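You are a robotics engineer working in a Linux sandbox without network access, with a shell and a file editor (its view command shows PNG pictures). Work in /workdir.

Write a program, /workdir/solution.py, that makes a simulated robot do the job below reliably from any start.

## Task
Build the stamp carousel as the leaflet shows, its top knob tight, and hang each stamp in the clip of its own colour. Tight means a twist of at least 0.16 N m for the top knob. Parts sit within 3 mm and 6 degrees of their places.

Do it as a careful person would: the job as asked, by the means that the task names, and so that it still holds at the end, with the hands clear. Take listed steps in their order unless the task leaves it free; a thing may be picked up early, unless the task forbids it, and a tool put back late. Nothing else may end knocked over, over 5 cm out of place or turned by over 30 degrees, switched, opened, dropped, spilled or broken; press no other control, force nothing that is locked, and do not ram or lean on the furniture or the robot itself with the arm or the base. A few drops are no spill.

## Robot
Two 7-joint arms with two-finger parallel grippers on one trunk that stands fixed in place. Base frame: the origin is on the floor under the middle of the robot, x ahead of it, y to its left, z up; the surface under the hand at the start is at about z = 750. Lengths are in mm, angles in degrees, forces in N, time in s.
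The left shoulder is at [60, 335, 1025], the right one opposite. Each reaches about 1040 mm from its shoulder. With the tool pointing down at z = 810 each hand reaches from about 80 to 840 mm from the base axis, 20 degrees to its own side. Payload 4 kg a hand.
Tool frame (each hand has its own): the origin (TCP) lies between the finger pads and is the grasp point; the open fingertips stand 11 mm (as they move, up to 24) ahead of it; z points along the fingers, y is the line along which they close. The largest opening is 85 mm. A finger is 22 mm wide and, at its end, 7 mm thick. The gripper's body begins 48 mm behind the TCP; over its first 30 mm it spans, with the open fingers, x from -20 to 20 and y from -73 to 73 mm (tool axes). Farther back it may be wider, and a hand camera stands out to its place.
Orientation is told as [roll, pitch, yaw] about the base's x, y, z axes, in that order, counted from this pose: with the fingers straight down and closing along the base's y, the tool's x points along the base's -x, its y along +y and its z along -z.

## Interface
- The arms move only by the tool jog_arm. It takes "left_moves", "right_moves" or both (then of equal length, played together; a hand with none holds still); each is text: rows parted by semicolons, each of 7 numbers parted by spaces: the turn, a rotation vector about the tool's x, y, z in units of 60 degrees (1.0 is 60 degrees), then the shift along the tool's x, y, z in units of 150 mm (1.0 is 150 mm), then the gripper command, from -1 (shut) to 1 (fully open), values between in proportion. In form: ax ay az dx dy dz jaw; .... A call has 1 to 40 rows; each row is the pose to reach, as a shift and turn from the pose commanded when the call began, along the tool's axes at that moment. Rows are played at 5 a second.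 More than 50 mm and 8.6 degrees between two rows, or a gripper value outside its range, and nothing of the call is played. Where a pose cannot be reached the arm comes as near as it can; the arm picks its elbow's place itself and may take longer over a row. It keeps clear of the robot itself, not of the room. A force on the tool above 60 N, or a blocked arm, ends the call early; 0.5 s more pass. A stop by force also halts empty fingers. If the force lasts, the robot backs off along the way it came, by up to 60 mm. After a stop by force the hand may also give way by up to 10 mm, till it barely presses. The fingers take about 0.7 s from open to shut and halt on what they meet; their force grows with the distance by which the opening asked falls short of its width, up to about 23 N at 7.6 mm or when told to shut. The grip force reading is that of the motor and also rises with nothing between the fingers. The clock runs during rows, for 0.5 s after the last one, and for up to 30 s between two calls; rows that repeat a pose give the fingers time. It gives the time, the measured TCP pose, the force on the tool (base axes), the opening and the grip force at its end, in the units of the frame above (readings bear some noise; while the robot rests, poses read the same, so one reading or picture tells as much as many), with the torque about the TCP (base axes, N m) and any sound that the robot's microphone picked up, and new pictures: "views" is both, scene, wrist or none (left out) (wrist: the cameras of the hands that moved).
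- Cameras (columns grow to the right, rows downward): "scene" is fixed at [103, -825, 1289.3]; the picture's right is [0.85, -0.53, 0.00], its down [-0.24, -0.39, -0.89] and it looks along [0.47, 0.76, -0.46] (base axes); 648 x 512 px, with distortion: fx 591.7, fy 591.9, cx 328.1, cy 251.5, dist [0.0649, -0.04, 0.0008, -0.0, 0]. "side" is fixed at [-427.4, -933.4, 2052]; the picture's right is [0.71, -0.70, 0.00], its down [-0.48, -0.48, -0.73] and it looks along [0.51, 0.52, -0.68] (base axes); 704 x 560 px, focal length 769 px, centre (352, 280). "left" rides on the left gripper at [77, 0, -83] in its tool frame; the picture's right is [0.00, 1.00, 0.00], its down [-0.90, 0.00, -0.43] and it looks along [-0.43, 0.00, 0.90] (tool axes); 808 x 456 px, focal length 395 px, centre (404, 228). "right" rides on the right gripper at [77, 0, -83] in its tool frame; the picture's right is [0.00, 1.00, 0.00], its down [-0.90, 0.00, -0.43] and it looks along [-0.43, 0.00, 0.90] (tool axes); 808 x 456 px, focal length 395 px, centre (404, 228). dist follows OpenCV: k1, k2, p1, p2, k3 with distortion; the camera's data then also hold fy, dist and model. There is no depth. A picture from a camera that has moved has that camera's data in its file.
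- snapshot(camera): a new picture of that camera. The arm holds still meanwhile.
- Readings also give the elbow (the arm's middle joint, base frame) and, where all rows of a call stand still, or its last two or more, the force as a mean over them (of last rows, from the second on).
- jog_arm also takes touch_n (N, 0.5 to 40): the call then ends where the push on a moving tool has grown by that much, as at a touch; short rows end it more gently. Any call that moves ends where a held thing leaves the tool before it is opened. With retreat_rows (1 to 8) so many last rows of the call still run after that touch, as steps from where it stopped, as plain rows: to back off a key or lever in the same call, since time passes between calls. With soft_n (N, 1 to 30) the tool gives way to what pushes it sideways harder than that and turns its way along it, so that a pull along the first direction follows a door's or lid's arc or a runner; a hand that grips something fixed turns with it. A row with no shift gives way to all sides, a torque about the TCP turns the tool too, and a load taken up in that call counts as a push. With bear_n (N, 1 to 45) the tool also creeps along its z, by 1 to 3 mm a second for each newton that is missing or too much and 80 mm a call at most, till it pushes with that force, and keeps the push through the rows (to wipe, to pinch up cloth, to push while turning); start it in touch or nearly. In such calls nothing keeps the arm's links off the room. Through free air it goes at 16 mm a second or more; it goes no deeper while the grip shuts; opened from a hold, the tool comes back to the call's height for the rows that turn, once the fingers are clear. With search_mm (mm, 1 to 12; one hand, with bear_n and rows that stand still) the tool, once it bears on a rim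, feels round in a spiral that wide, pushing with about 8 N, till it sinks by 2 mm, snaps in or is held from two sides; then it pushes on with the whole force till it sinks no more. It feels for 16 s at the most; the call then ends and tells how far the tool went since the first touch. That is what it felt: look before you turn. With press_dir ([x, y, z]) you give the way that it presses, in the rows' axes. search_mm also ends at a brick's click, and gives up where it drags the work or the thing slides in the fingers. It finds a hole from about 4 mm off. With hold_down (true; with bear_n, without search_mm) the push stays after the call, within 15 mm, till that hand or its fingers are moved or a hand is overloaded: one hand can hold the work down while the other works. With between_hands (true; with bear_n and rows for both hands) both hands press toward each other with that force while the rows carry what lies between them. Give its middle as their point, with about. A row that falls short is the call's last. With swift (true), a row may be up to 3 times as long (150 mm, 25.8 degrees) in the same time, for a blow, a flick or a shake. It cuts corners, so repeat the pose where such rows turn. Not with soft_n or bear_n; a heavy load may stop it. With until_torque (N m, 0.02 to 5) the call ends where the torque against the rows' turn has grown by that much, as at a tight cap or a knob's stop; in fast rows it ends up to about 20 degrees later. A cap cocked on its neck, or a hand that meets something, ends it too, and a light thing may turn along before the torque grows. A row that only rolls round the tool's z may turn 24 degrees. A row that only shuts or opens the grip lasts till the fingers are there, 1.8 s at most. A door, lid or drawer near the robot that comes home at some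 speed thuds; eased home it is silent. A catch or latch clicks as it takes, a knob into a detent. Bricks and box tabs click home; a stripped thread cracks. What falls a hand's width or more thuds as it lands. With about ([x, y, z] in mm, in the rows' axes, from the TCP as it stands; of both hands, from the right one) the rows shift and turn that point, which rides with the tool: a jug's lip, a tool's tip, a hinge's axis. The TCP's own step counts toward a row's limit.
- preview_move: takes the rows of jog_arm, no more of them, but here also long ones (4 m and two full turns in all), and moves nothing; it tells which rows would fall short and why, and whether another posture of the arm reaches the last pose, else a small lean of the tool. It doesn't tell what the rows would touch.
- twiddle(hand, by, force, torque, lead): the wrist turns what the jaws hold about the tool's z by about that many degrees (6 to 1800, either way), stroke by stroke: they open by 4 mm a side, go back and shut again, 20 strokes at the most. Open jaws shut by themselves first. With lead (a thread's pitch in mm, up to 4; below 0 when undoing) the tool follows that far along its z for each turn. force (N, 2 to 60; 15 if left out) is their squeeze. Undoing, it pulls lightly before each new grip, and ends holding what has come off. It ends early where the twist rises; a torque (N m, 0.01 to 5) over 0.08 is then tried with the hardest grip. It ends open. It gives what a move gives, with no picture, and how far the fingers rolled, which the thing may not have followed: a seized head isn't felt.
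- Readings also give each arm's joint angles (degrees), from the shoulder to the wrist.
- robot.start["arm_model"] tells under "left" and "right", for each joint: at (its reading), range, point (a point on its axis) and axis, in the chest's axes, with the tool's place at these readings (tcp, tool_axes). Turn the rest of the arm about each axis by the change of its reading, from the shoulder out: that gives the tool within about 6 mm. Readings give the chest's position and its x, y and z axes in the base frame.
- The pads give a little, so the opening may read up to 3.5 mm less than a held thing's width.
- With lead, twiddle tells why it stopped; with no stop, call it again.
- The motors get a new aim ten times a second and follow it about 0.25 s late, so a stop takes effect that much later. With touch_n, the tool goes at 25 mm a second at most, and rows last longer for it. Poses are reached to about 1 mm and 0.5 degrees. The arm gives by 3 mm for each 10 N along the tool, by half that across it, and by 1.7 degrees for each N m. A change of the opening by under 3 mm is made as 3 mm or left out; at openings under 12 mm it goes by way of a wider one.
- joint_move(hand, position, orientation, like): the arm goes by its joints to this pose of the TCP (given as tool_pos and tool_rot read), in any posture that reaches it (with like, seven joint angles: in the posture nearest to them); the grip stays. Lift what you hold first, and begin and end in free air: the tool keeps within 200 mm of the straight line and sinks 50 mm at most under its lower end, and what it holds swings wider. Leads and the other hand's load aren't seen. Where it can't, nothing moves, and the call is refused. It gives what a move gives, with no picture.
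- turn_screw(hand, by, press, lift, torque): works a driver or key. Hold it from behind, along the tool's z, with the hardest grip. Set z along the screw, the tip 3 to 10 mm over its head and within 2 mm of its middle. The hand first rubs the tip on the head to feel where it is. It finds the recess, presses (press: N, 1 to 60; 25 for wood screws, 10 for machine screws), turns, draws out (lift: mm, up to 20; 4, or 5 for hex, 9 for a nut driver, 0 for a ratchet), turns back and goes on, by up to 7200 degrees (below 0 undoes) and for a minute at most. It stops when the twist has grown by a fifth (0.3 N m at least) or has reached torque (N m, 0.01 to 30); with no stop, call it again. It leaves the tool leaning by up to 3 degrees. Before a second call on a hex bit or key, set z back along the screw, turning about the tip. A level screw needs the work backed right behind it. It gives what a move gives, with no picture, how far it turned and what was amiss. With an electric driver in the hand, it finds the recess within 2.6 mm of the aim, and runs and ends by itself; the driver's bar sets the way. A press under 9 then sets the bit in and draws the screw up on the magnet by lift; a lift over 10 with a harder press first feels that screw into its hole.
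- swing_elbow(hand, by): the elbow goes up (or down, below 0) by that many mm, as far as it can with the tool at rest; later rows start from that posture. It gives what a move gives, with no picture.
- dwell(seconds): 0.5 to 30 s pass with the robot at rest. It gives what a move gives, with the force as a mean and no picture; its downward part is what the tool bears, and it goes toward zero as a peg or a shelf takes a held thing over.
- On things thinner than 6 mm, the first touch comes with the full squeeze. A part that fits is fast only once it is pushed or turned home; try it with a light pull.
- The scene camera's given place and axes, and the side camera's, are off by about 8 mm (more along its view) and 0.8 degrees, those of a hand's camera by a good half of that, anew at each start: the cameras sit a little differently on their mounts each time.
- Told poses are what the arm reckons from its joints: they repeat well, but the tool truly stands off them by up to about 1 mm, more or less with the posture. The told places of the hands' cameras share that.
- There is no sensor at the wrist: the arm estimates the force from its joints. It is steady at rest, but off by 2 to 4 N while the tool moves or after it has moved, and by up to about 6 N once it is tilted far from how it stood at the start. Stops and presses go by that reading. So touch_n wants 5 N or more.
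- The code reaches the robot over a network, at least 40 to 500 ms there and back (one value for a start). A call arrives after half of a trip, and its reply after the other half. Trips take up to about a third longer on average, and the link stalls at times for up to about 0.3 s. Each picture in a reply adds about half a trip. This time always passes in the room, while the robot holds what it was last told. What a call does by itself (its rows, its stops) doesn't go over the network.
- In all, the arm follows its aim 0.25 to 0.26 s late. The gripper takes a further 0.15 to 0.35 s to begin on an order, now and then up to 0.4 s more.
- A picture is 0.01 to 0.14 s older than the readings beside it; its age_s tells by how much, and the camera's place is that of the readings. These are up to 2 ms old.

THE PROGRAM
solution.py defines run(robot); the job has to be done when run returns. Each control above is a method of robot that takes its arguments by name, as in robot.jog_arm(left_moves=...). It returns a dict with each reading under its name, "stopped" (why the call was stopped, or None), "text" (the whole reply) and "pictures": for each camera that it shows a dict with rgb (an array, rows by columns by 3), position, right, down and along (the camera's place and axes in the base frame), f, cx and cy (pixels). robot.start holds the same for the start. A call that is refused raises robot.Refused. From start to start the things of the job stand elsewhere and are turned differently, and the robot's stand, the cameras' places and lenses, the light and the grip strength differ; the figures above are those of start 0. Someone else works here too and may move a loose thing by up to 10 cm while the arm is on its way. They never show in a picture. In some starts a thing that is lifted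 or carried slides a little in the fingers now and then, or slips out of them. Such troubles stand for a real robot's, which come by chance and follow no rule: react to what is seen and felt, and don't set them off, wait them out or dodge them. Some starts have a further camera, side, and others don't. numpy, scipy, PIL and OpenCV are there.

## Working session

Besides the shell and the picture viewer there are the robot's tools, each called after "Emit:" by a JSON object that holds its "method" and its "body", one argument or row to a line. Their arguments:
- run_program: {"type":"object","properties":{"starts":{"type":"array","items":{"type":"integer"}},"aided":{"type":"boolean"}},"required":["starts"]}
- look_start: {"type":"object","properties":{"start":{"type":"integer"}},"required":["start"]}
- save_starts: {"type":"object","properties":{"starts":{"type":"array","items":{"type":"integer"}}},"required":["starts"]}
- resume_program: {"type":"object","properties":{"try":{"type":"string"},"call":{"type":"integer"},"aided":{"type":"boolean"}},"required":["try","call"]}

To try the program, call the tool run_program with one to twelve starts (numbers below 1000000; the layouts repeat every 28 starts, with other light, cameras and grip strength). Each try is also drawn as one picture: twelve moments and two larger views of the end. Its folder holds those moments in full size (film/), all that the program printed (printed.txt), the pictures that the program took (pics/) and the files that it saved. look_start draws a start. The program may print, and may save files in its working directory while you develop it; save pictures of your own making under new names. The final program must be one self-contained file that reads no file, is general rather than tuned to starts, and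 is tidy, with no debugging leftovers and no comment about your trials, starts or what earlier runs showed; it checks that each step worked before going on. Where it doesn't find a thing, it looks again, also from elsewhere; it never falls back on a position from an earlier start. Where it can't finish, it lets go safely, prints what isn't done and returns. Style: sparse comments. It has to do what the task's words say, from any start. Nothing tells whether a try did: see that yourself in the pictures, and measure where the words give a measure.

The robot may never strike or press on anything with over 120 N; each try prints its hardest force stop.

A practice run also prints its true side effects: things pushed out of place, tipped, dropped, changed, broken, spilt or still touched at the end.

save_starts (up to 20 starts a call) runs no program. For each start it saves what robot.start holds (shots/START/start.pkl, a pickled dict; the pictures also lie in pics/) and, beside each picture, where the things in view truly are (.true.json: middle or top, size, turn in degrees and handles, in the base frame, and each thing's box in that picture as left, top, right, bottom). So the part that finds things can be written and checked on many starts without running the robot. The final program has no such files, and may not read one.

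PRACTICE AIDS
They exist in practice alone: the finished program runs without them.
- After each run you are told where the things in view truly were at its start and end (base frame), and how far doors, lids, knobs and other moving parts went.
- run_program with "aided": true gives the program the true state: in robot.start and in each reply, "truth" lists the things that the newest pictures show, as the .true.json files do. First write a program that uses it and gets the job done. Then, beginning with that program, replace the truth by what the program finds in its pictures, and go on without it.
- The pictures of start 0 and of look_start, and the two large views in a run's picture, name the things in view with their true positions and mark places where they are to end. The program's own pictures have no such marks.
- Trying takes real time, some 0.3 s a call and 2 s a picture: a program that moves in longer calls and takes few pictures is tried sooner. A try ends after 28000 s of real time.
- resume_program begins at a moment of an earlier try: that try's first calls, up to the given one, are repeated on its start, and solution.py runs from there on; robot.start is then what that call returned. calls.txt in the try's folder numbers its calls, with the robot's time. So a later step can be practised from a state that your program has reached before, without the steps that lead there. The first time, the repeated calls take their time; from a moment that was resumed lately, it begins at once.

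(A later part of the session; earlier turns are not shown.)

```bash
cd /workdir; python3 -c "
import json,glob,pickle
for s in range(28):
    th={}
    d=pickle.load(open(f'shots/{s}/start.pkl','rb'))
    for f in glob.glob(f'shots/{s}/pics/*.true.json'):
        for t in json.load(open(f))['things']:
            if 'size' not in t: print('ODD',s,t); continue
            th[(t['name'],tuple(t['centre']))]=t
    print('START',s,list(d['pictures']),d['left_tool_pos'],d['right_tool_pos'],d['left_tool_rot'],d['right_tool_rot'],d['pictures']['scene']['position'])
    for k in sorted(th):
        t=th[k]
        print('   ',t['name'],t['centre'],t['size'],t['yaw'],t['tilt'],t['foot_top_z'], {a:b for a,b in t.items() if a not in ('name','centre','size','yaw','tilt','foot_top_z','box')} or '')
" > all_truth.txt; grep ODD all_truth.txt;  grep START all_truth.txt | tail -11; for n in foot knob sleeve 'large clip' 'small clip' leaflet; do grep "$n" all_truth.txt | awk '{$1=$1};1' | sed 's/\.0//g' | cut -d'[' -f2,3 | sed -E 's/\[[^]]*\]//' | tr '\n' '|'; echo; echo; done; grep -v START all_truth.txt | cut -d'[' -f1 | sort | uniq -c
```

```text
ODD 17 {'name': 'napkin', 'centre': [541.0, -638.0, 770.0], 'corners': [[414.0, -612.0, 750.0], [507.0, -737.0, 750.0], [699.0, -614.0, 768.0], [562.0, -496.0, 751.0]], 'top_z': 810.0, 'own_corners': [[513.0, -718.0, 750.0], [414.0, -612.0, 750.0], [578.0, -507.0, 750.0], [681.0, -594.0, 750.0]], 'lies_open': 0.36, 'box': [426, 380, 574, 537]}
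ODD 17 {'name': 'napkin', 'centre': [541.0, -638.0, 770.0], 'corners': [[414.0, -612.0, 750.0], [507.0, -737.0, 750.0], [699.0, -614.0, 768.0], [562.0, -496.0, 751.0]], 'top_z': 810.0, 'own_corners': [[513.0, -718.0, 750.0], [414.0, -612.0, 750.0], [578.0, -507.0, 750.0], [681.0, -594.0, 750.0]], 'lies_open': 0.36, 'box': [346, 381, 589, 515]}
ODD 17 {'name': 'napkin', 'centre': [541.0, -638.0, 770.0], 'corners': [[414.0, -612.0, 750.0], [507.0, -737.0, 750.0], [699.0, -614.0, 768.0], [562.0, -496.0, 751.0]], 'top_z': 810.0, 'own_corners': [[513.0, -718.0, 750.0], [414.0, -612.0, 750.0], [578.0, -507.0, 750.0], [681.0, -594.0, 750.0]], 'lies_open': 0.36, 'box': [0, 13, 291, 317]}
ODD 17 {'name': 'napkin', 'centre': [541.0, -638.0, 770.0], 'corners': [[414.0, -612.0, 750.0], [507.0, -737.0, 750.0], [699.0, -614.0, 768.0], [562.0, -496.0, 751.0]], 'top_z': 810.0, 'own_corners': [[513.0, -718.0, 750.0], [414.0, -612.0, 750.0], [578.0, -507.0, 750.0], [681.0, -594.0, 750.0]], 'lies_open': 0.36}
START 17 ['scene', 'right', 'left', 'side'] [542.0, 35.4, 1084.3] [497.8, -381.6, 1040.0] [0.0, 0.0, 0.0] [0.0, -0.1, 0.0] [  348.4 -1044.3  1144.3]
START 18 ['scene', 'right', 'left', 'side'] [430.0, 162.4, 1068.2] [482.4, -250.0, 1040.6] [0.0, 0.0, 0.0] [0.1, -0.1, 0.0] [  72.3 -975.3 1093.7]
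START 19 ['scene', 'right', 'left', 'side'] [463.8, 283.9, 1048.9] [491.1, -232.9, 993.3] [0.0, -0.1, 0.1] [0.0, 0.0, -0.1] [ 264.4 -874.4 1246.9]
START 20 ['scene', 'right', 'left', 'side'] [444.0, 119.6, 1077.5] [427.5, -169.3, 1091.4] [0.0, 0.0, 0.0] [0.0, 0.0, 0.0] [   41.2 -1150.   1463.9]
START 21 ['scene', 'right', 'left', 'side'] [533.7, 100.6, 1004.0] [447.9, -307.0, 1062.2] [0.0, 0.0, 0.0] [-0.1, 0.0, 0.1] [  -68.6 -1252.5  1363.3]
START 22 ['scene', 'right', 'left', 'side'] [440.7, 132.0, 1102.3] [412.5, -203.6, 1081.6] [0.0, 0.0, 0.0] [0.0, -0.1, 0.0] [  74.  -885.5 1248.2]
START 23 ['scene', 'right', 'left', 'side'] [484.6, 247.0, 1052.3] [519.4, -159.6, 1033.1] [0.0, -0.2, 0.1] [0.0, 0.0, 0.0] [ 260.4 -953.8 1119. ]
START 24 ['scene', 'right', 'left', 'side'] [436.2, 146.6, 1050.8] [483.1, -249.3, 1077.9] [-0.1, -0.1, 0.1] [0.0, -0.1, 0.0] [   30.8 -1252.1  1443.2]
START 25 ['scene', 'right', 'left', 'side'] [455.0, 65.6, 1073.4] [493.6, -377.4, 1022.0] [0.0, 0.0, 0.0] [0.0, -0.1, 0.1] [ -36.3 -800.9 1253.5]
START 26 ['scene', 'right', 'left', 'side'] [416.5, 194.8, 1090.2] [521.5, -153.4, 1021.5] [0.0, 0.0, 0.0] [0.1, 0.0, 0.1] [ 376.  -936.6 1157.2]
START 27 ['scene', 'right', 'left', 'side'] [494.9, 224.5, 1048.0] [429.2, -164.4, 1070.5] [0.0, -0.1, 0.1] [0.0, 0.0, 0.1] [  111.7 -1186.   1303. ]
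591, -53, 834]  -104 0 |509, 22, 834]  120 0 |418, -6, 834]  -81 0 |462, 19, 834]  14 0 |518, -79, 834]  110 0 |503, -77, 834]  -133 0 |450, 9, 834]  -179 0 |566, 30, 834]  -15 0 |584, 42, 834]  100 0 |575, -88, 834]  -67 0 |637, -82, 834]  -124 0 |624, -40, 834]  92 0 |566, -40, 834]  6 0 |429, 19, 834]  -164 0 |599, -104, 834]  144 0 |565, -89, 834]  117 0 |516, 13, 834]  110 0 |497, -139, 834]  -122 0 |495, -40, 834]  -4 0 |491, 49, 834]  -115 0 |526, -8, 834]  154 0 |430, -124, 834]  -47 0 |483, 0, 834]  -91 0 |603, 44, 834]  -14 0 |672, -53, 834]  -99 0 |621, -69, 834]  -48 0 |546, 31, 834]  -25 0 |531, 20, 834]  -5 0 |

566, -176, 765]  -19 180 |518, -325, 772]  127 0 |267, -148, 764]  142 0 |309, -387, 764]  18 0 |571, -319, 772]  151 0 |487, -254, 772]  -89 0 |609, -170, 764]  -92 0 |636, -145, 772]  158 0 |542, -308, 772]  -91 0 |353, -254, 764]  82 0 |611, -209, 772]  -80 0 |659, -204, 764]  -5 0 |470, -299, 772]  31 0 |307, -216, 772]  -64 0 |390, -244, 772]  52 0 |559, -257, 772]  -24 0 |411, -389, 764]  41 0 |558, -270, 772]  124 0 |309, -290, 772]  -16 0 |538, -238, 772]  114 0 |438, -312, 772]  -94 0 |261, -242, 764]  38 0 |344, -204, 764]  44 0 |414, -131, 763]  179 70 |528, -303, 772]  -42 0 |500, -342, 772]  122 0 |443, -152, 772]  46 0 |362, -220, 764]  -79 0 |

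358, 211, 776]  -99 0 |602, -256, 784]  86 0 |453, 158, 776]  19 0 |455, -178, 784]  -83 0 |349, 320, 784]  -3 0 |433, -144, 776]  -137 0 |426, -165, 784]  -93 0 |491, 117, 758]  -3 90 |313, -191, 776]  -135 0 |577, 165, 784]  95 0 |468, 47, 776]  -2 0 |537, -243, 776]  -129 0 |303, 229, 758]  102 90 |484, -149, 776]  -9 0 |358, -166, 776]  118 0 |630, 166, 784]  97 0 |481, -181, 784]  155 0 |586, 194, 758]  174 90 |450, -287, 784]  10 0 |629, 48, 784]  42 0 |452, -242, 784]  -174 0 |475, 94, 776]  148 0 |442, -331, 784]  49 0 |634, 64, 758]  173 90 |603, 143, 776]  -28 0 |695, -217, 776]  111 0 |439, 164, 784]  96 0 |506, -147, 776]  120 0 |384, 67, 784]  126 0 |516, -368, 784]  34 0 |414, -394, 784]  37 0 |606, 156, 776]  19 0 |419, -196, 784]  -108 0 |656, 144, 776]  -142 0 |443, 51, 758]  3 90 |491, -358, 784]  -34 0 |370, -296, 784]  -49 0 |530, 92, 776]  -51 0 |484, -242, 784]  -30 0 |505, 230, 784]  -67 0 |337, -387, 776]  -170 0 |433, 133, 758]  -13 90 |376, -491, 758]  -178 90 |553, 43, 776]  -7 0 |394, -400, 784]  -28 0 |446, 122, 784]  161 0 |514, -114, 758]  -3 90 |653, 147, 776]  74 0 |482, -356, 784]  56 0 |483, 137, 784]  68 0 |440, 147, 784]  32 0 |490, -405, 784]  46 0 |363, -149, 758]  88 90 |435, 203, 784]  -72 0 |493, -243, 784]  154 0 |640, 216, 784]  101 0 |

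656, 271, 765]  -111 5 |616, 359, 766]  162 0 |549, 360, 765]  -165 5 |588, 323, 766]  -7 5 |593, 319, 766]  66 0 |510, 265, 766]  175 0 |594, 199, 766]  -128 0 |582, 354, 766]  38 0 |629, 397, 766]  -79 0 |617, 232, 766]  5 6 |597, 292, 766]  -103 0 |614, 321, 766]  8 6 |689, 383, 766]  -117 0 |516, 362, 766]  -6 6 |598, 232, 766]  -170 0 |499, 302, 766]  152 0 |621, 346, 766]  -162 0 |544, 183, 766]  -178 0 |553, 329, 766]  -118 0 |515, 379, 766]  1 0 |571, 317, 766]  -107 0 |450, 284, 765]  -26 5 |535, 339, 766]  -16 6 |638, 324, 765]  -127 6 |666, 226, 766]  61 0 |653, 241, 766]  -26 0 |609, 316, 765]  167 5 |601, 369, 766]  116 0 |

487, -371, 766]  -22 0 |632, -266, 766]  -7 0 |506, -328, 766]  -73 0 |514, -293, 766]  -46 0 |462, -374, 766]  87 0 |493, -380, 766]  157 0 |503, -323, 766]  162 0 |446, -326, 766]  -150 0 |647, -261, 766]  41 0 |519, -380, 766]  101 0 |646, -347, 766]  -99 8 |590, -346, 766]  155 0 |654, -308, 766]  -82 0 |541, -318, 766]  93 0 |643, -412, 766]  96 0 |563, -385, 766]  -96 0 |591, -229, 766]  -86 0 |591, -432, 766]  85 0 |556, -360, 766]  -174 0 |490, -329, 766]  99 0 |585, -260, 766]  -13 0 |525, -396, 766]  30 0 |598, -299, 765]  78 7 |560, -309, 766]  38 0 |678, -413, 766]  -118 0 |607, -405, 766]  -94 0 |554, -242, 766]  -91 0 |611, -293, 766]  92 0 |

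773, -376, 883]  -96 0 |778, -266, 883]  -91 0 |

     28     blue handled stamp 
     28     carousel foot 
     28     green handled stamp 
     28     large clip wheel 
     25     large stamp board 
      2     leaflet 
     28     orange handled stamp 
     28     pink handled stamp 
     28     purple handled stamp 
     28     red handled stamp 
     28     small clip wheel 
     28     small stamp board 
     56     spindle sleeve 
     28     teal handled stamp 
     28     top knob 
     28     yellow handled stamp 
      4 ODD 17 {'name': 'napkin', 'centre': 
```

View /workdir/tmp/scenes0.png

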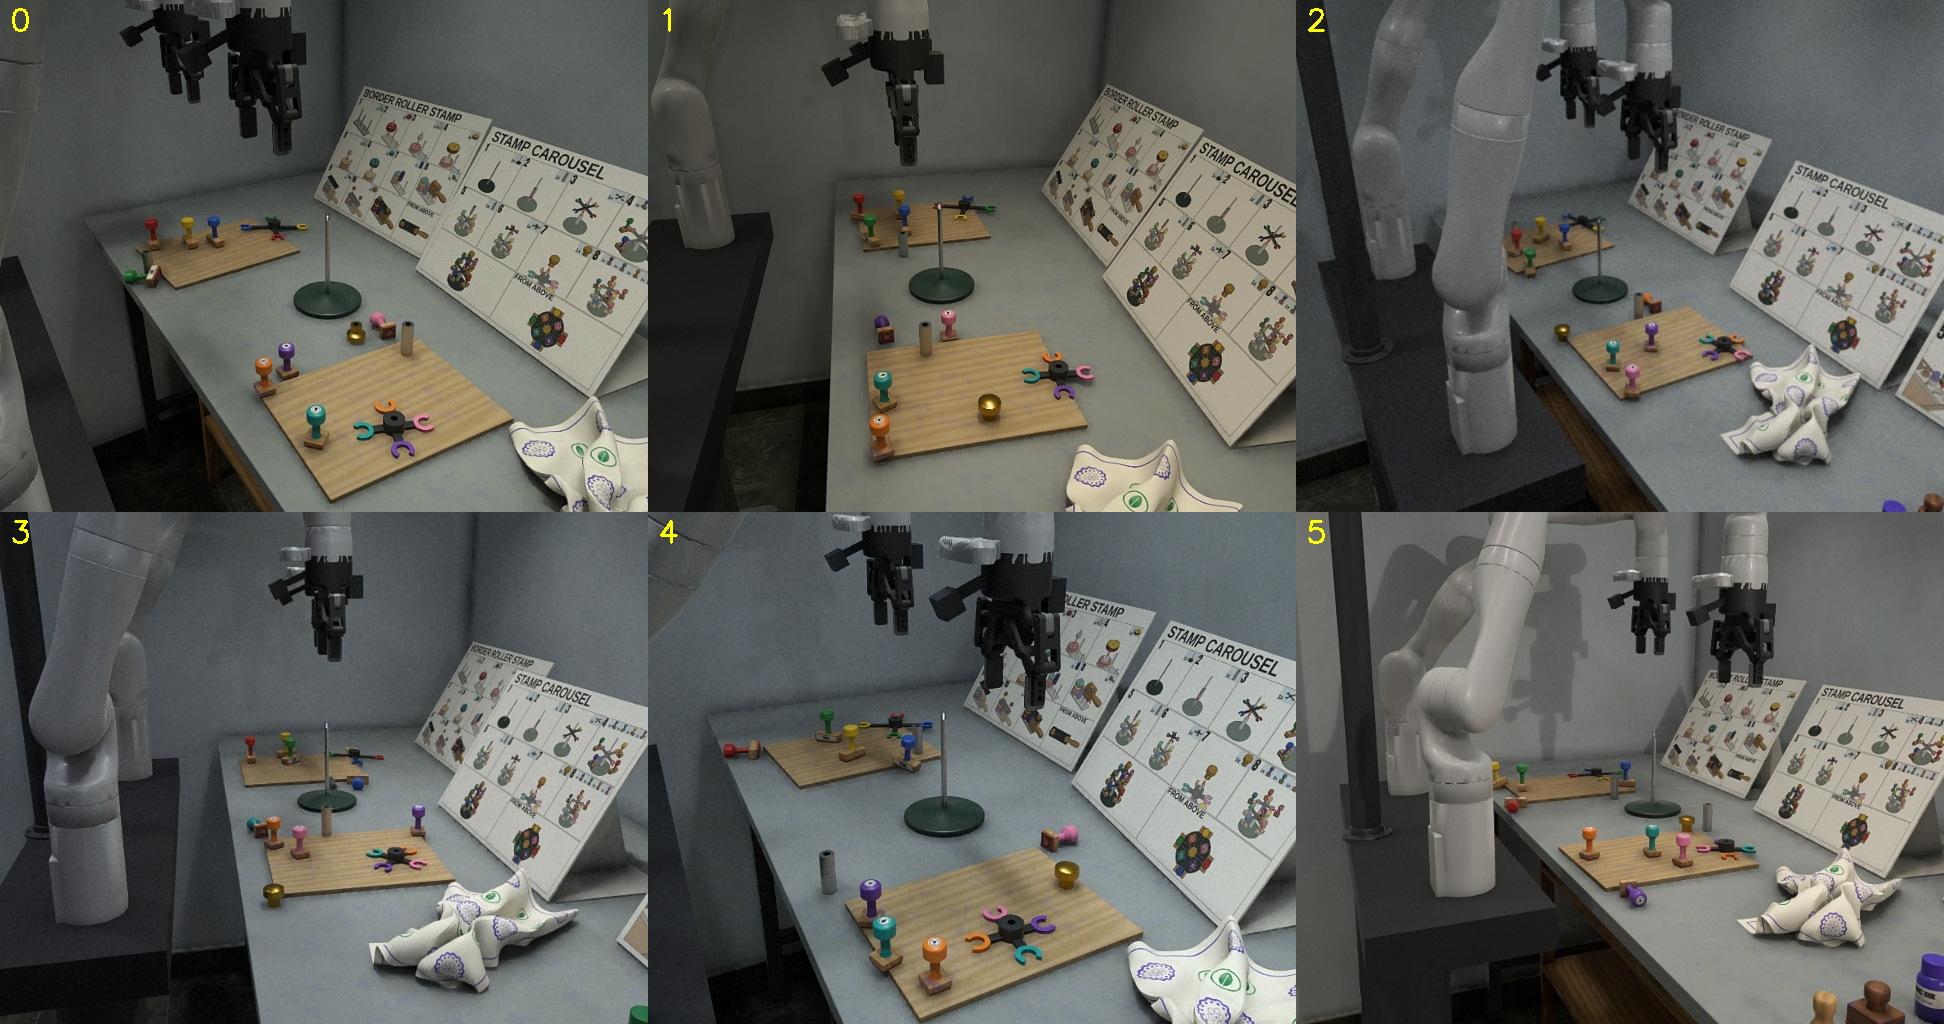

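```bash
cd /workdir; mkdir -p dev; cat > dev/base.py <<'EOF'
import math, time, pickle
import numpy as np
import cv2
from scipy.spatial.transform import Rotation as Rot
R0 = np.diag([-1.0, 1.0, -1.0])
def rot_of(rpy): return Rot.from_euler('xyz', rpy, degrees=True).as_matrix() @ R0
def rpy_of(R): return Rot.from_matrix(R @ R0).as_euler('xyz', degrees=True)
class Arm:
    def __init__(s, robot, name):
        s.robot, s.name = robot, name
        s.read(robot.start); s.jaw = 1.0
    def read(s, r):
        s.r = r
        s.p = np.array(r[s.name + '_tool_pos'], float); s.R = rot_of(r[s.name + '_tool_rot'])
    def rows(s, way, step=45., astep=8.):
        rows = []; p0, R0_ = s.p, s.R
        for p, R, jaw in way:
            p = np.array(p, float)
            rv = Rot.from_matrix(R0_.T @ R).as_rotvec()
            n = max(1, math.ceil(np.linalg.norm(p - p0) / step), math.ceil(np.degrees(np.linalg.norm(rv)) / astep))
            for i in range(1, n + 1):
                pi = p0 + (p - p0) * i / n; Ri = R0_ @ Rot.from_rotvec(rv * i / n).as_matrix()
                rows.append([*(Rot.from_matrix(s.R.T @ Ri).as_rotvec(degrees=True) / 60), *(s.R.T @ (pi - s.p) / 150), jaw])
            p0, R0_ = p, R
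        return ';'.join(' '.join('%.5f' % v for v in r) for r in rows)
    def go(s, p, R=None, jaw=None, step=45., astep=8., **kw):
        if R is None: R = s.R
        if jaw is not None: s.jaw = jaw
        r = s.robot.jog_arm(**{s.name + '_moves': s.rows([(p, R, s.jaw)], step, astep)}, **kw)
        s.read(r)
        print(s.name, 't', r['time'], 'want', np.round(p, 1), np.round(rpy_of(R), 1), 'got', r[s.name + '_tool_pos'], r[s.name + '_tool_rot'], r['stopped'], r[s.name + '_ft_force'], r[s.name + '_grip_width'], r[s.name + '_joint angles'])
        return r
EOF
cat dev/base.py > solution.py; cat >> solution.py <<'EOF'
def run(robot):
    L, R = Arm(robot, 'left'), Arm(robot, 'right')
    print(robot.start.get('truth'))
    print(dir(robot))
    r = R.go([640, -300, 1030], rot_of([0, -25, 0]), views='wrist')
    print(r['text']); print(r.keys())
    for y in (-380, -280, -180):
        for z, x in ((1000, 720), (900, 660)):
            r = R.go([x, y, z], rot_of([0, -25, 0]), views='wrist')
    r = R.go([600, -250, 950], rot_of([0, 0, 0]), views='wrist')
    r = R.go([590, -180, 850], rot_of([0, 0, 0]), views='wrist')
    r = R.go([480, -370, 830], rot_of([0, 0, 0]), views='wrist')
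    r = R.go([400, -220, 870], rot_of([0, 0, 0]), views='wrist')
    r = R.go([400, -300, 1000], rot_of([0, 0, 0]), views='wrist')
    r = L.go([656, 271, 850], rot_of([0, 0, 0]), views='wrist')
    r = L.go([480, 271, 880], rot_of([0, 0, 0]), views='wrist')
    r = L.go([350, 200, 860], rot_of([0, 0, 0]), views='wrist')
    r = L.go([450, 100, 1000], rot_of([0, 0, 0]), views='wrist')
    r = L.go([591, -53, 960], rot_of([0, 0, 0]), views='wrist')
EOF
```

```text
(no output)
```

Emit:
{"method": "run_program", "body": {
  "starts": [0],
  "aided": true
}}

```text
start 0: the program ran to its end; ended at 28 s after 17 calls; force stops 0; side effects: none; picture: runs/003_start0/film.png
truly, at the start (base frame, mm): carousel foot middle [591.0, -53.0, 834.0], turned -104.0 degrees; spindle sleeve middle [358.0, 211.0, 776.0], turned -99.0 degrees; large clip wheel middle [656.0, 271.0, 765.0], turned -111.0 degrees; red handled stamp middle [403.0, 318.0, 788.0], turned -106.0 degrees; yellow handled stamp middle [466.0, 284.0, 788.0], turned -93.0 degrees; green handled stamp middle [339.0, 191.0, 763.0], turned 57.0 degrees; blue handled stamp middle [513.0, 262.0, 788.0], turned 92.0 degrees; spindle sleeve middle [602.0, -256.0, 784.0], turned 86.0 degrees; small clip wheel middle [487.0, -371.0, 766.0], turned -22.0 degrees; pink handled stamp middle [615.0, -180.0, 762.0], turned 169.0 degrees; orange handled stamp middle [383.0, -220.0, 783.0], turned 172.0 degrees; teal handled stamp middle [393.0, -339.0, 783.0], turned 130.0 degrees; purple handled stamp middle [431.0, -196.0, 775.0], turned -89.0 degrees; top knob middle [566.0, -176.0, 765.0], turned -19.0 degrees; large stamp board middle [508.0, 241.0, 754.0], turned -87.0 degrees; small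 stamp board middle [503.0, -324.0, 754.0], turned -94.0 degrees
truly, at the end (base frame, mm): carousel foot middle [591.0, -53.0, 834.0], turned -104.0 degrees; spindle sleeve middle [358.0, 211.0, 776.0], turned -99.0 degrees; large clip wheel middle [656.0, 271.0, 765.0], turned -111.0 degrees; red handled stamp middle [403.0, 318.0, 788.0], turned -106.0 degrees; yellow handled stamp middle [466.0, 284.0, 788.0], turned -93.0 degrees; green handled stamp middle [339.0, 191.0, 763.0], turned 57.0 degrees; blue handled stamp middle [513.0, 262.0, 788.0], turned 92.0 degrees; spindle sleeve middle [602.0, -256.0, 784.0], turned 86.0 degrees; small clip wheel middle [487.0, -371.0, 766.0], turned -22.0 degrees; pink handled stamp middle [615.0, -180.0, 762.0], turned 169.0 degrees; orange handled stamp middle [383.0, -220.0, 783.0], turned 172.0 degrees; teal handled stamp middle [393.0, -339.0, 783.0], turned 130.0 degrees; purple handled stamp middle [431.0, -196.0, 775.0], turned -89.0 degrees; top knob middle [566.0, -176.0, 765.0], turned -19.0 degrees; small stamp board middle [503.0, -324.0, 754.0], turned -94.0 degrees; leaflet middle [868.0, -266.0, 883.0], turned -96.0 degrees
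 -37.0, 73.1, 28.6, 51.1, 166.0]
right t 4.3 want [ 660 -380  900] [  0. -25.   0.] got [659.7, -379.7, 900.7] [-0.3, -25.5, -0.1] None [-0.4, -0.6, -0.5] 85.1 [-25.9, 36.7, -31.1, 96.1, 35.1, 29.5, 156.5]
right t 5.7 want [ 720 -280 1000] [  0. -25.   0.] got [721.1, -280.5, 999.0] [0.1, -24.9, -0.3] None [0.1, -0.5, -1.0] 85.1 [-12.9, 38.0, -33.9, 73.0, 31.6, 52.1, 154.2]
right t 6.9 want [ 660 -280  900] [  0. -25.   0.] got [659.4, -279.5, 901.3] [0.1, -25.0, 0.3] None [-0.1, -0.2, 0.4] 85.1 [-12.1, 36.0, -28.0, 95.6, 38.5, 31.5, 143.0]
right t 9.1 want [ 720 -180 1000] [  0. -25.   0.] got [720.6, -181.4, 998.5] [0.2, -24.8, -0.3] None [-0.6, 1.0, 0.0] 85.1 [0.4, 39.5, -29.6, 68.7, 33.0, 55.2, 145.2]
right t 11.1 want [ 660 -180  900] [  0. -25.   0.] got [660.2, -179.9, 899.2] [-0.2, -25.0, 0.4] None [-0.6, -0.5, 0.1] 85.1 [2.9, 37.6, -23.7, 91.3, 40.6, 35.4, 131.4]
right t 12.6 want [ 600 -250  950] [0. 0. 0.] got [599.8, -249.0, 950.7] [0.1, -0.2, -0.3] None [-1.1, -0.3, -0.2] 85.1 [-9.8, 40.8, -35.0, 72.3, 23.0, 73.5, 154.8]
right t 14.7 want [ 590 -180  850] [0. 0. 0.] got [588.9, -181.3, 850.5] [-0.1, 0.1, -0.1] None [-1.8, 0.5, 0.6] 85.1 [-1.6, 47.6, -32.2, 79.3, 26.9, 60.9, 144.6]
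right t 16.5 want [ 480 -370  830] [0. 0. 0.] got [481.1, -370.4, 830.2] [-0.1, 0.0, -0.1] None [0.2, 1.3, 0.9] 85.1 [-28.2, 36.9, -33.4, 107.4, 28.4, 44.2, 159.2]
right t 18.0 want [ 400 -220  870] [0. 0. 0.] got [399.1, -219.9, 870.3] [-0.1, 0.1, 0.3] None [-0.7, -0.1, 0.1] 85.1 [-10.8, 26.4, -38.4, 117.0, 23.4, 44.4, 138.5]
right t 19.5 want [ 400 -300 1000] [0. 0. 0.] got [399.5, -300.7, 999.4] [0.1, -0.3, -0.1] None [0.1, 0.4, -0.9] 85.1 [-33.9, 11.7, -45.5, 106.4, 9.1, 65.3, 165.1]
left t 21.5 want [656 271 850] [0. 0. 0.] got [656.4, 270.9, 849.4] [-0.1, 0.1, -0.1] None [-0.7, 2.2, -0.4] 85.1 [-2.6, 50.7, -17.1, 66.9, 14.5, 64.5, 165.3]
left t 23.1 want [480 271 880] [0. 0. 0.] got [479.3, 271.2, 880.2] [0.0, -0.2, 0.0] None [-0.7, -0.6, -2.7] 85.1 [-6.2, 28.4, -19.8, 104.9, 12.4, 48.6, 160.4]
left t 24.6 want [350 200 860] [0. 0. 0.] got [350.1, 199.5, 860.4] [0.0, -0.1, 0.0] None [-0.9, 0.3, -2.7] 85.1 [7.6, 20.0, -20.7, 125.0, 11.8, 36.6, 143.4]
left t 26.3 want [ 450  100 1000] [0. 0. 0.] got [451.5, 100.0, 1000.2] [0.0, 0.1, 0.0] None [0.3, -1.7, -1.3] 85.1 [14.3, 24.1, -23.7, 86.8, 9.9, 71.3, 140.6]
left t 28.0 want [591 -53 960] [0. 0. 0.] got [590.6, -52.9, 958.0] [0.2, 0.3, 0.0] None [-0.6, 1.3, -1.4] 85.1 [30.6, 55.5, -18.6, 35.7, 15.1, 90.5, 138.7]
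```

```bash
cd /workdir; ls runs/003_start0 runs/003_start0/pics runs/003_start0/film; head -c 5000 runs/003_start0/printed.txt | tail -c 2600; cat runs/003_start0/calls.txt | cut -c1-200 | head
```

```text
runs/003_start0:
calls.txt
film
film.png
pics
printed.txt
solution.py

runs/003_start0/film:
00_0s.png
01_6s.png
02_6s.png
03_11s.png
04_11s.png
05_16s.png
06_16s.png
07_21s.png
08_21s.png
09_28s.png
10_28s.png
11_28s.png

runs/003_start0/pics:
000_left.json
000_left.png
000_right.json
000_right.png
000_scene.json
000_scene.png
000_side.json
000_side.png
001_right.json
001_right.png
002_right.json
002_right.png
003_right.json
003_right.png
004_right.json
004_right.png
006_right.json
006_right.png
007_right.json
007_right.png
008_right.json
008_right.png
010_right.json
010_right.png
011_right.json
011_right.png
012_right.json
012_right.png
014_right.json
014_right.png
015_right.json
015_right.png
016_left.json
016_left.png
018_left.json
018_left.png
019_left.json
019_left.png
020_left.json
020_left.png
021_left.json
021_left.png
tr__', '__dict__', '__dir__', '__doc__', '__eq__', '__firstlineno__', '__format__', '__ge__', '__getattr__', '__getattribute__', '__getstate__', '__gt__', '__hash__', '__init__', '__init_subclass__', '__le__', '__lt__', '__module__', '__ne__', '__new__', '__reduce__', '__reduce_ex__', '__repr__', '__setattr__', '__sizeof__', '__static_attributes__', '__str__', '__subclasshook__', '__weakref__', '_answer', '_n', 'start']
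right t 1.8 want [ 640 -300 1030] [  0. -25.   0.] got [639.2, -301.0, 1030.2] [-0.1, -24.7, 0.3] None [-1.4, 0.2, -1.0] 85.1 [-21.6, 26.3, -38.2, 86.9, 26.8, 49.5, 156.5]
time: 1.8
left_tool_pos: [479.2, 254.9, 1074.2]
left_tool_rot: [-0.1, -0.1, -0.1]
left_ft_force: [-0.6, -1.8, -1.1]
left_moment: [0.24, -0.1, -0.08]
left_grip_width: 85.1
left_gripper_force: 0.0
left_joint angles: [-5.0, 17.2, -20.7, 82.1, 6.0, 81.8, 164.3]
left_elbow: [181.1, 346.0, 1426.9]
right_tool_pos: [639.2, -301.0, 1030.2]
right_tool_rot: [-0.1, -24.7, 0.3]
right_ft_force: [-1.4, 0.2, -1.0]
right_moment: [0.12, -0.3, -0.08]
right_grip_width: 85.1
right_gripper_force: 0.0
right_joint angles: [-21.6, 26.3, -38.2, 86.9, 26.8, 49.5, 156.5]
right_elbow: [227.2, -403.9, 1404.0]
right joints allow a turn about the tool's z of: [360.0, -40.0]
chest position: [-0.3, 0.2, 1024.7]
chest axes: [[1.0, 0.0, 0.0001], [0.0, 1.0, 0.0], [-0.0001, 0.0, 1.0]]
dict_keys(['stopped', 'text', 'time', 'left_tool_pos', 'left_tool_rot', 'left_ft_force', 'left_moment', 'left_grip_width', 'left_gripper_force', 'left_joint angles', 'left_elbow', 'right_tool_pos', 'right_tool_rot', 'right_ft_force', 'right_moment', 'right_grip_width', 'right_gripper_force', 'right_joint angles', 'right_elbow', "right joints allow a turn about the tool's z of", 'chest position', 'chest axes', 'truth', 'pictures'])
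right t 3.0 want [ 720 -380 1000] [  0. -25.   0.] got [720.6, -379.9, 999.5] [0.3, -25.0, -0.2] None [-1.4, -0.3, -0.1] 85.1 [-25.2, 38.6, -37.0, 73.1, 28.6, 51.1, 166.0]
right t 4.3 want [ 660 -380  900] [  0. -25.   0.] got [659.7, -379.7, 900.7] [-0.3, -25.5, -0.1] None [-0.4, -0.6, -0.5] 85.1 [-25.9, 36.7, -31.1, 96.1, 35.1, 29.5, 156.5]
right t 5.7 want [ 720 -280 1000] [  0. -25.   0.] got [721.1, -280.5, 999.0] [0.1, -24.9, -0.3] None [0.1, -0.5, -1.0] 85.1 [-12.9, 38.0, -33.9, 73.0, 31.6, 52.1, 154.2]
right t 6.9 want [ 660 -280  900] [  0. -25.   0.] got [659.4, -279.5, 901.3] [0.1, -25.0, 0.3] None [-0.1, -0.2, 0.4] 85.1 [-12.1, 36.0, -28.0, 95.6, 38.5, 31.5, 143.0]
right t 9.1 want [ 720 -180 1000] [  0. -25.   0.] got [720.6, -181.4, 998.5] [0.2, -24.8, -0.3] None [-0.6, 1.0, 0.0] 85.1 [1 1.8 s jog_arm
2 3.0 s jog_arm
3 4.3 s jog_arm
4 5.7 s jog_arm
5 6.9 s jog_arm
6 9.1 s jog_arm
7 11.1 s jog_arm
8 12.6 s jog_arm
9 14.7 s jog_arm
10 16.5 s jog_arm
```

View /workdir/runs/003_start0/film.png

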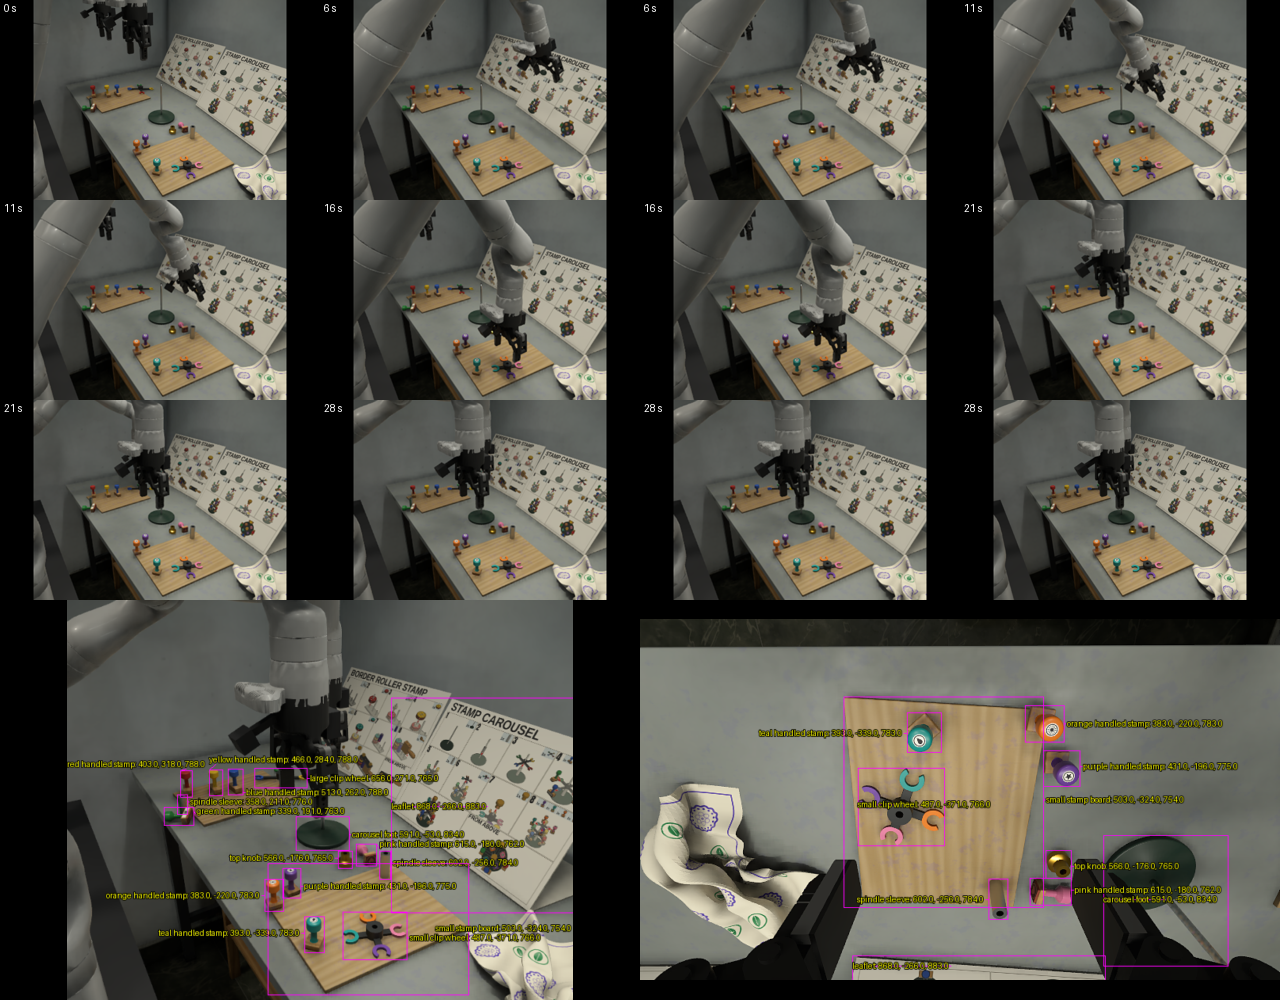

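```bash
cd /workdir; ls runs/003_start0/pics | tail; python3 -c "
import cv2,numpy as np
P='runs/003_start0/pics/'
def L(n): return cv2.rotate(cv2.imread(P+n+'_right.png'),cv2.ROTATE_180)
cv2.imwrite('tmp/a.png',np.vstack([np.hstack([L('007'),L('004')]),np.hstack([L('008'),L('006')])]))
cv2.imwrite('tmp/b.png',cv2.resize(L('004'),None,fx=2,fy=2,interpolation=cv2.INTER_CUBIC))
"
```

```text
016_left.json
016_left.png
018_left.json
018_left.png
019_left.json
019_left.png
020_left.json
020_left.png
021_left.json
021_left.png
```

View /workdir/tmp/a.png

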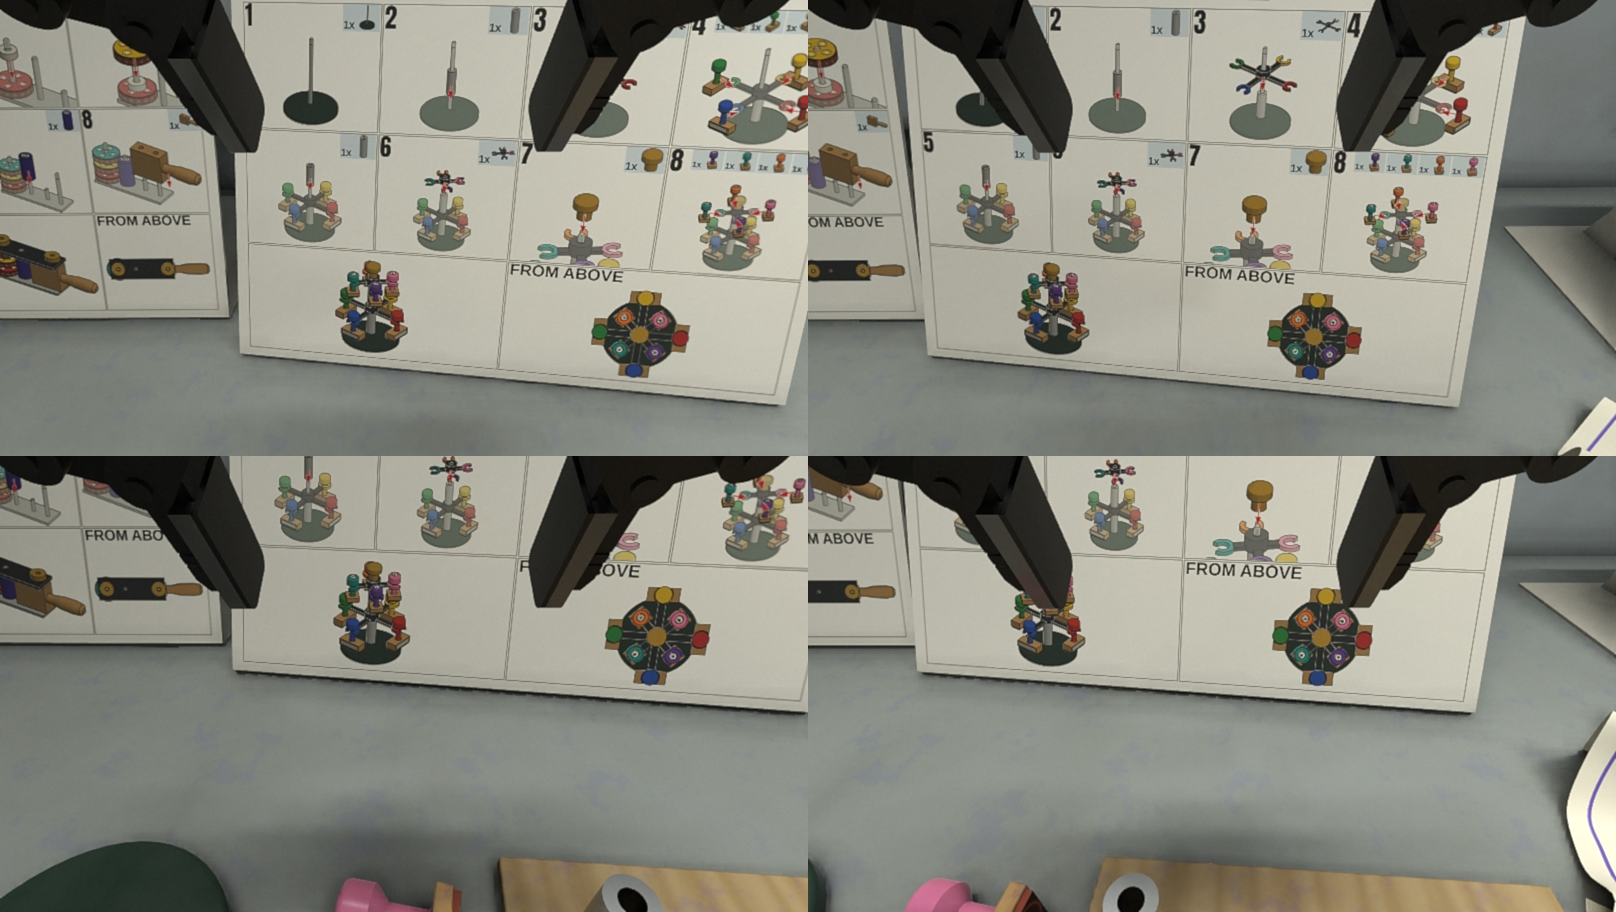

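```bash
cd /workdir; python3 -c "
import cv2,numpy as np
P='runs/003_start0/pics/'
def L(n): return cv2.rotate(cv2.imread(P+n+'.png'),cv2.ROTATE_180)
cv2.imwrite('tmp/a.png',np.vstack([np.hstack([L('011_right'),L('012_right')]),np.hstack([L('014_right'),L('016_left')]),np.hstack([L('018_left'),L('019_left')]),np.hstack([L('020_left'),L('021_left')])]))
"
```

```text
(no output)
```

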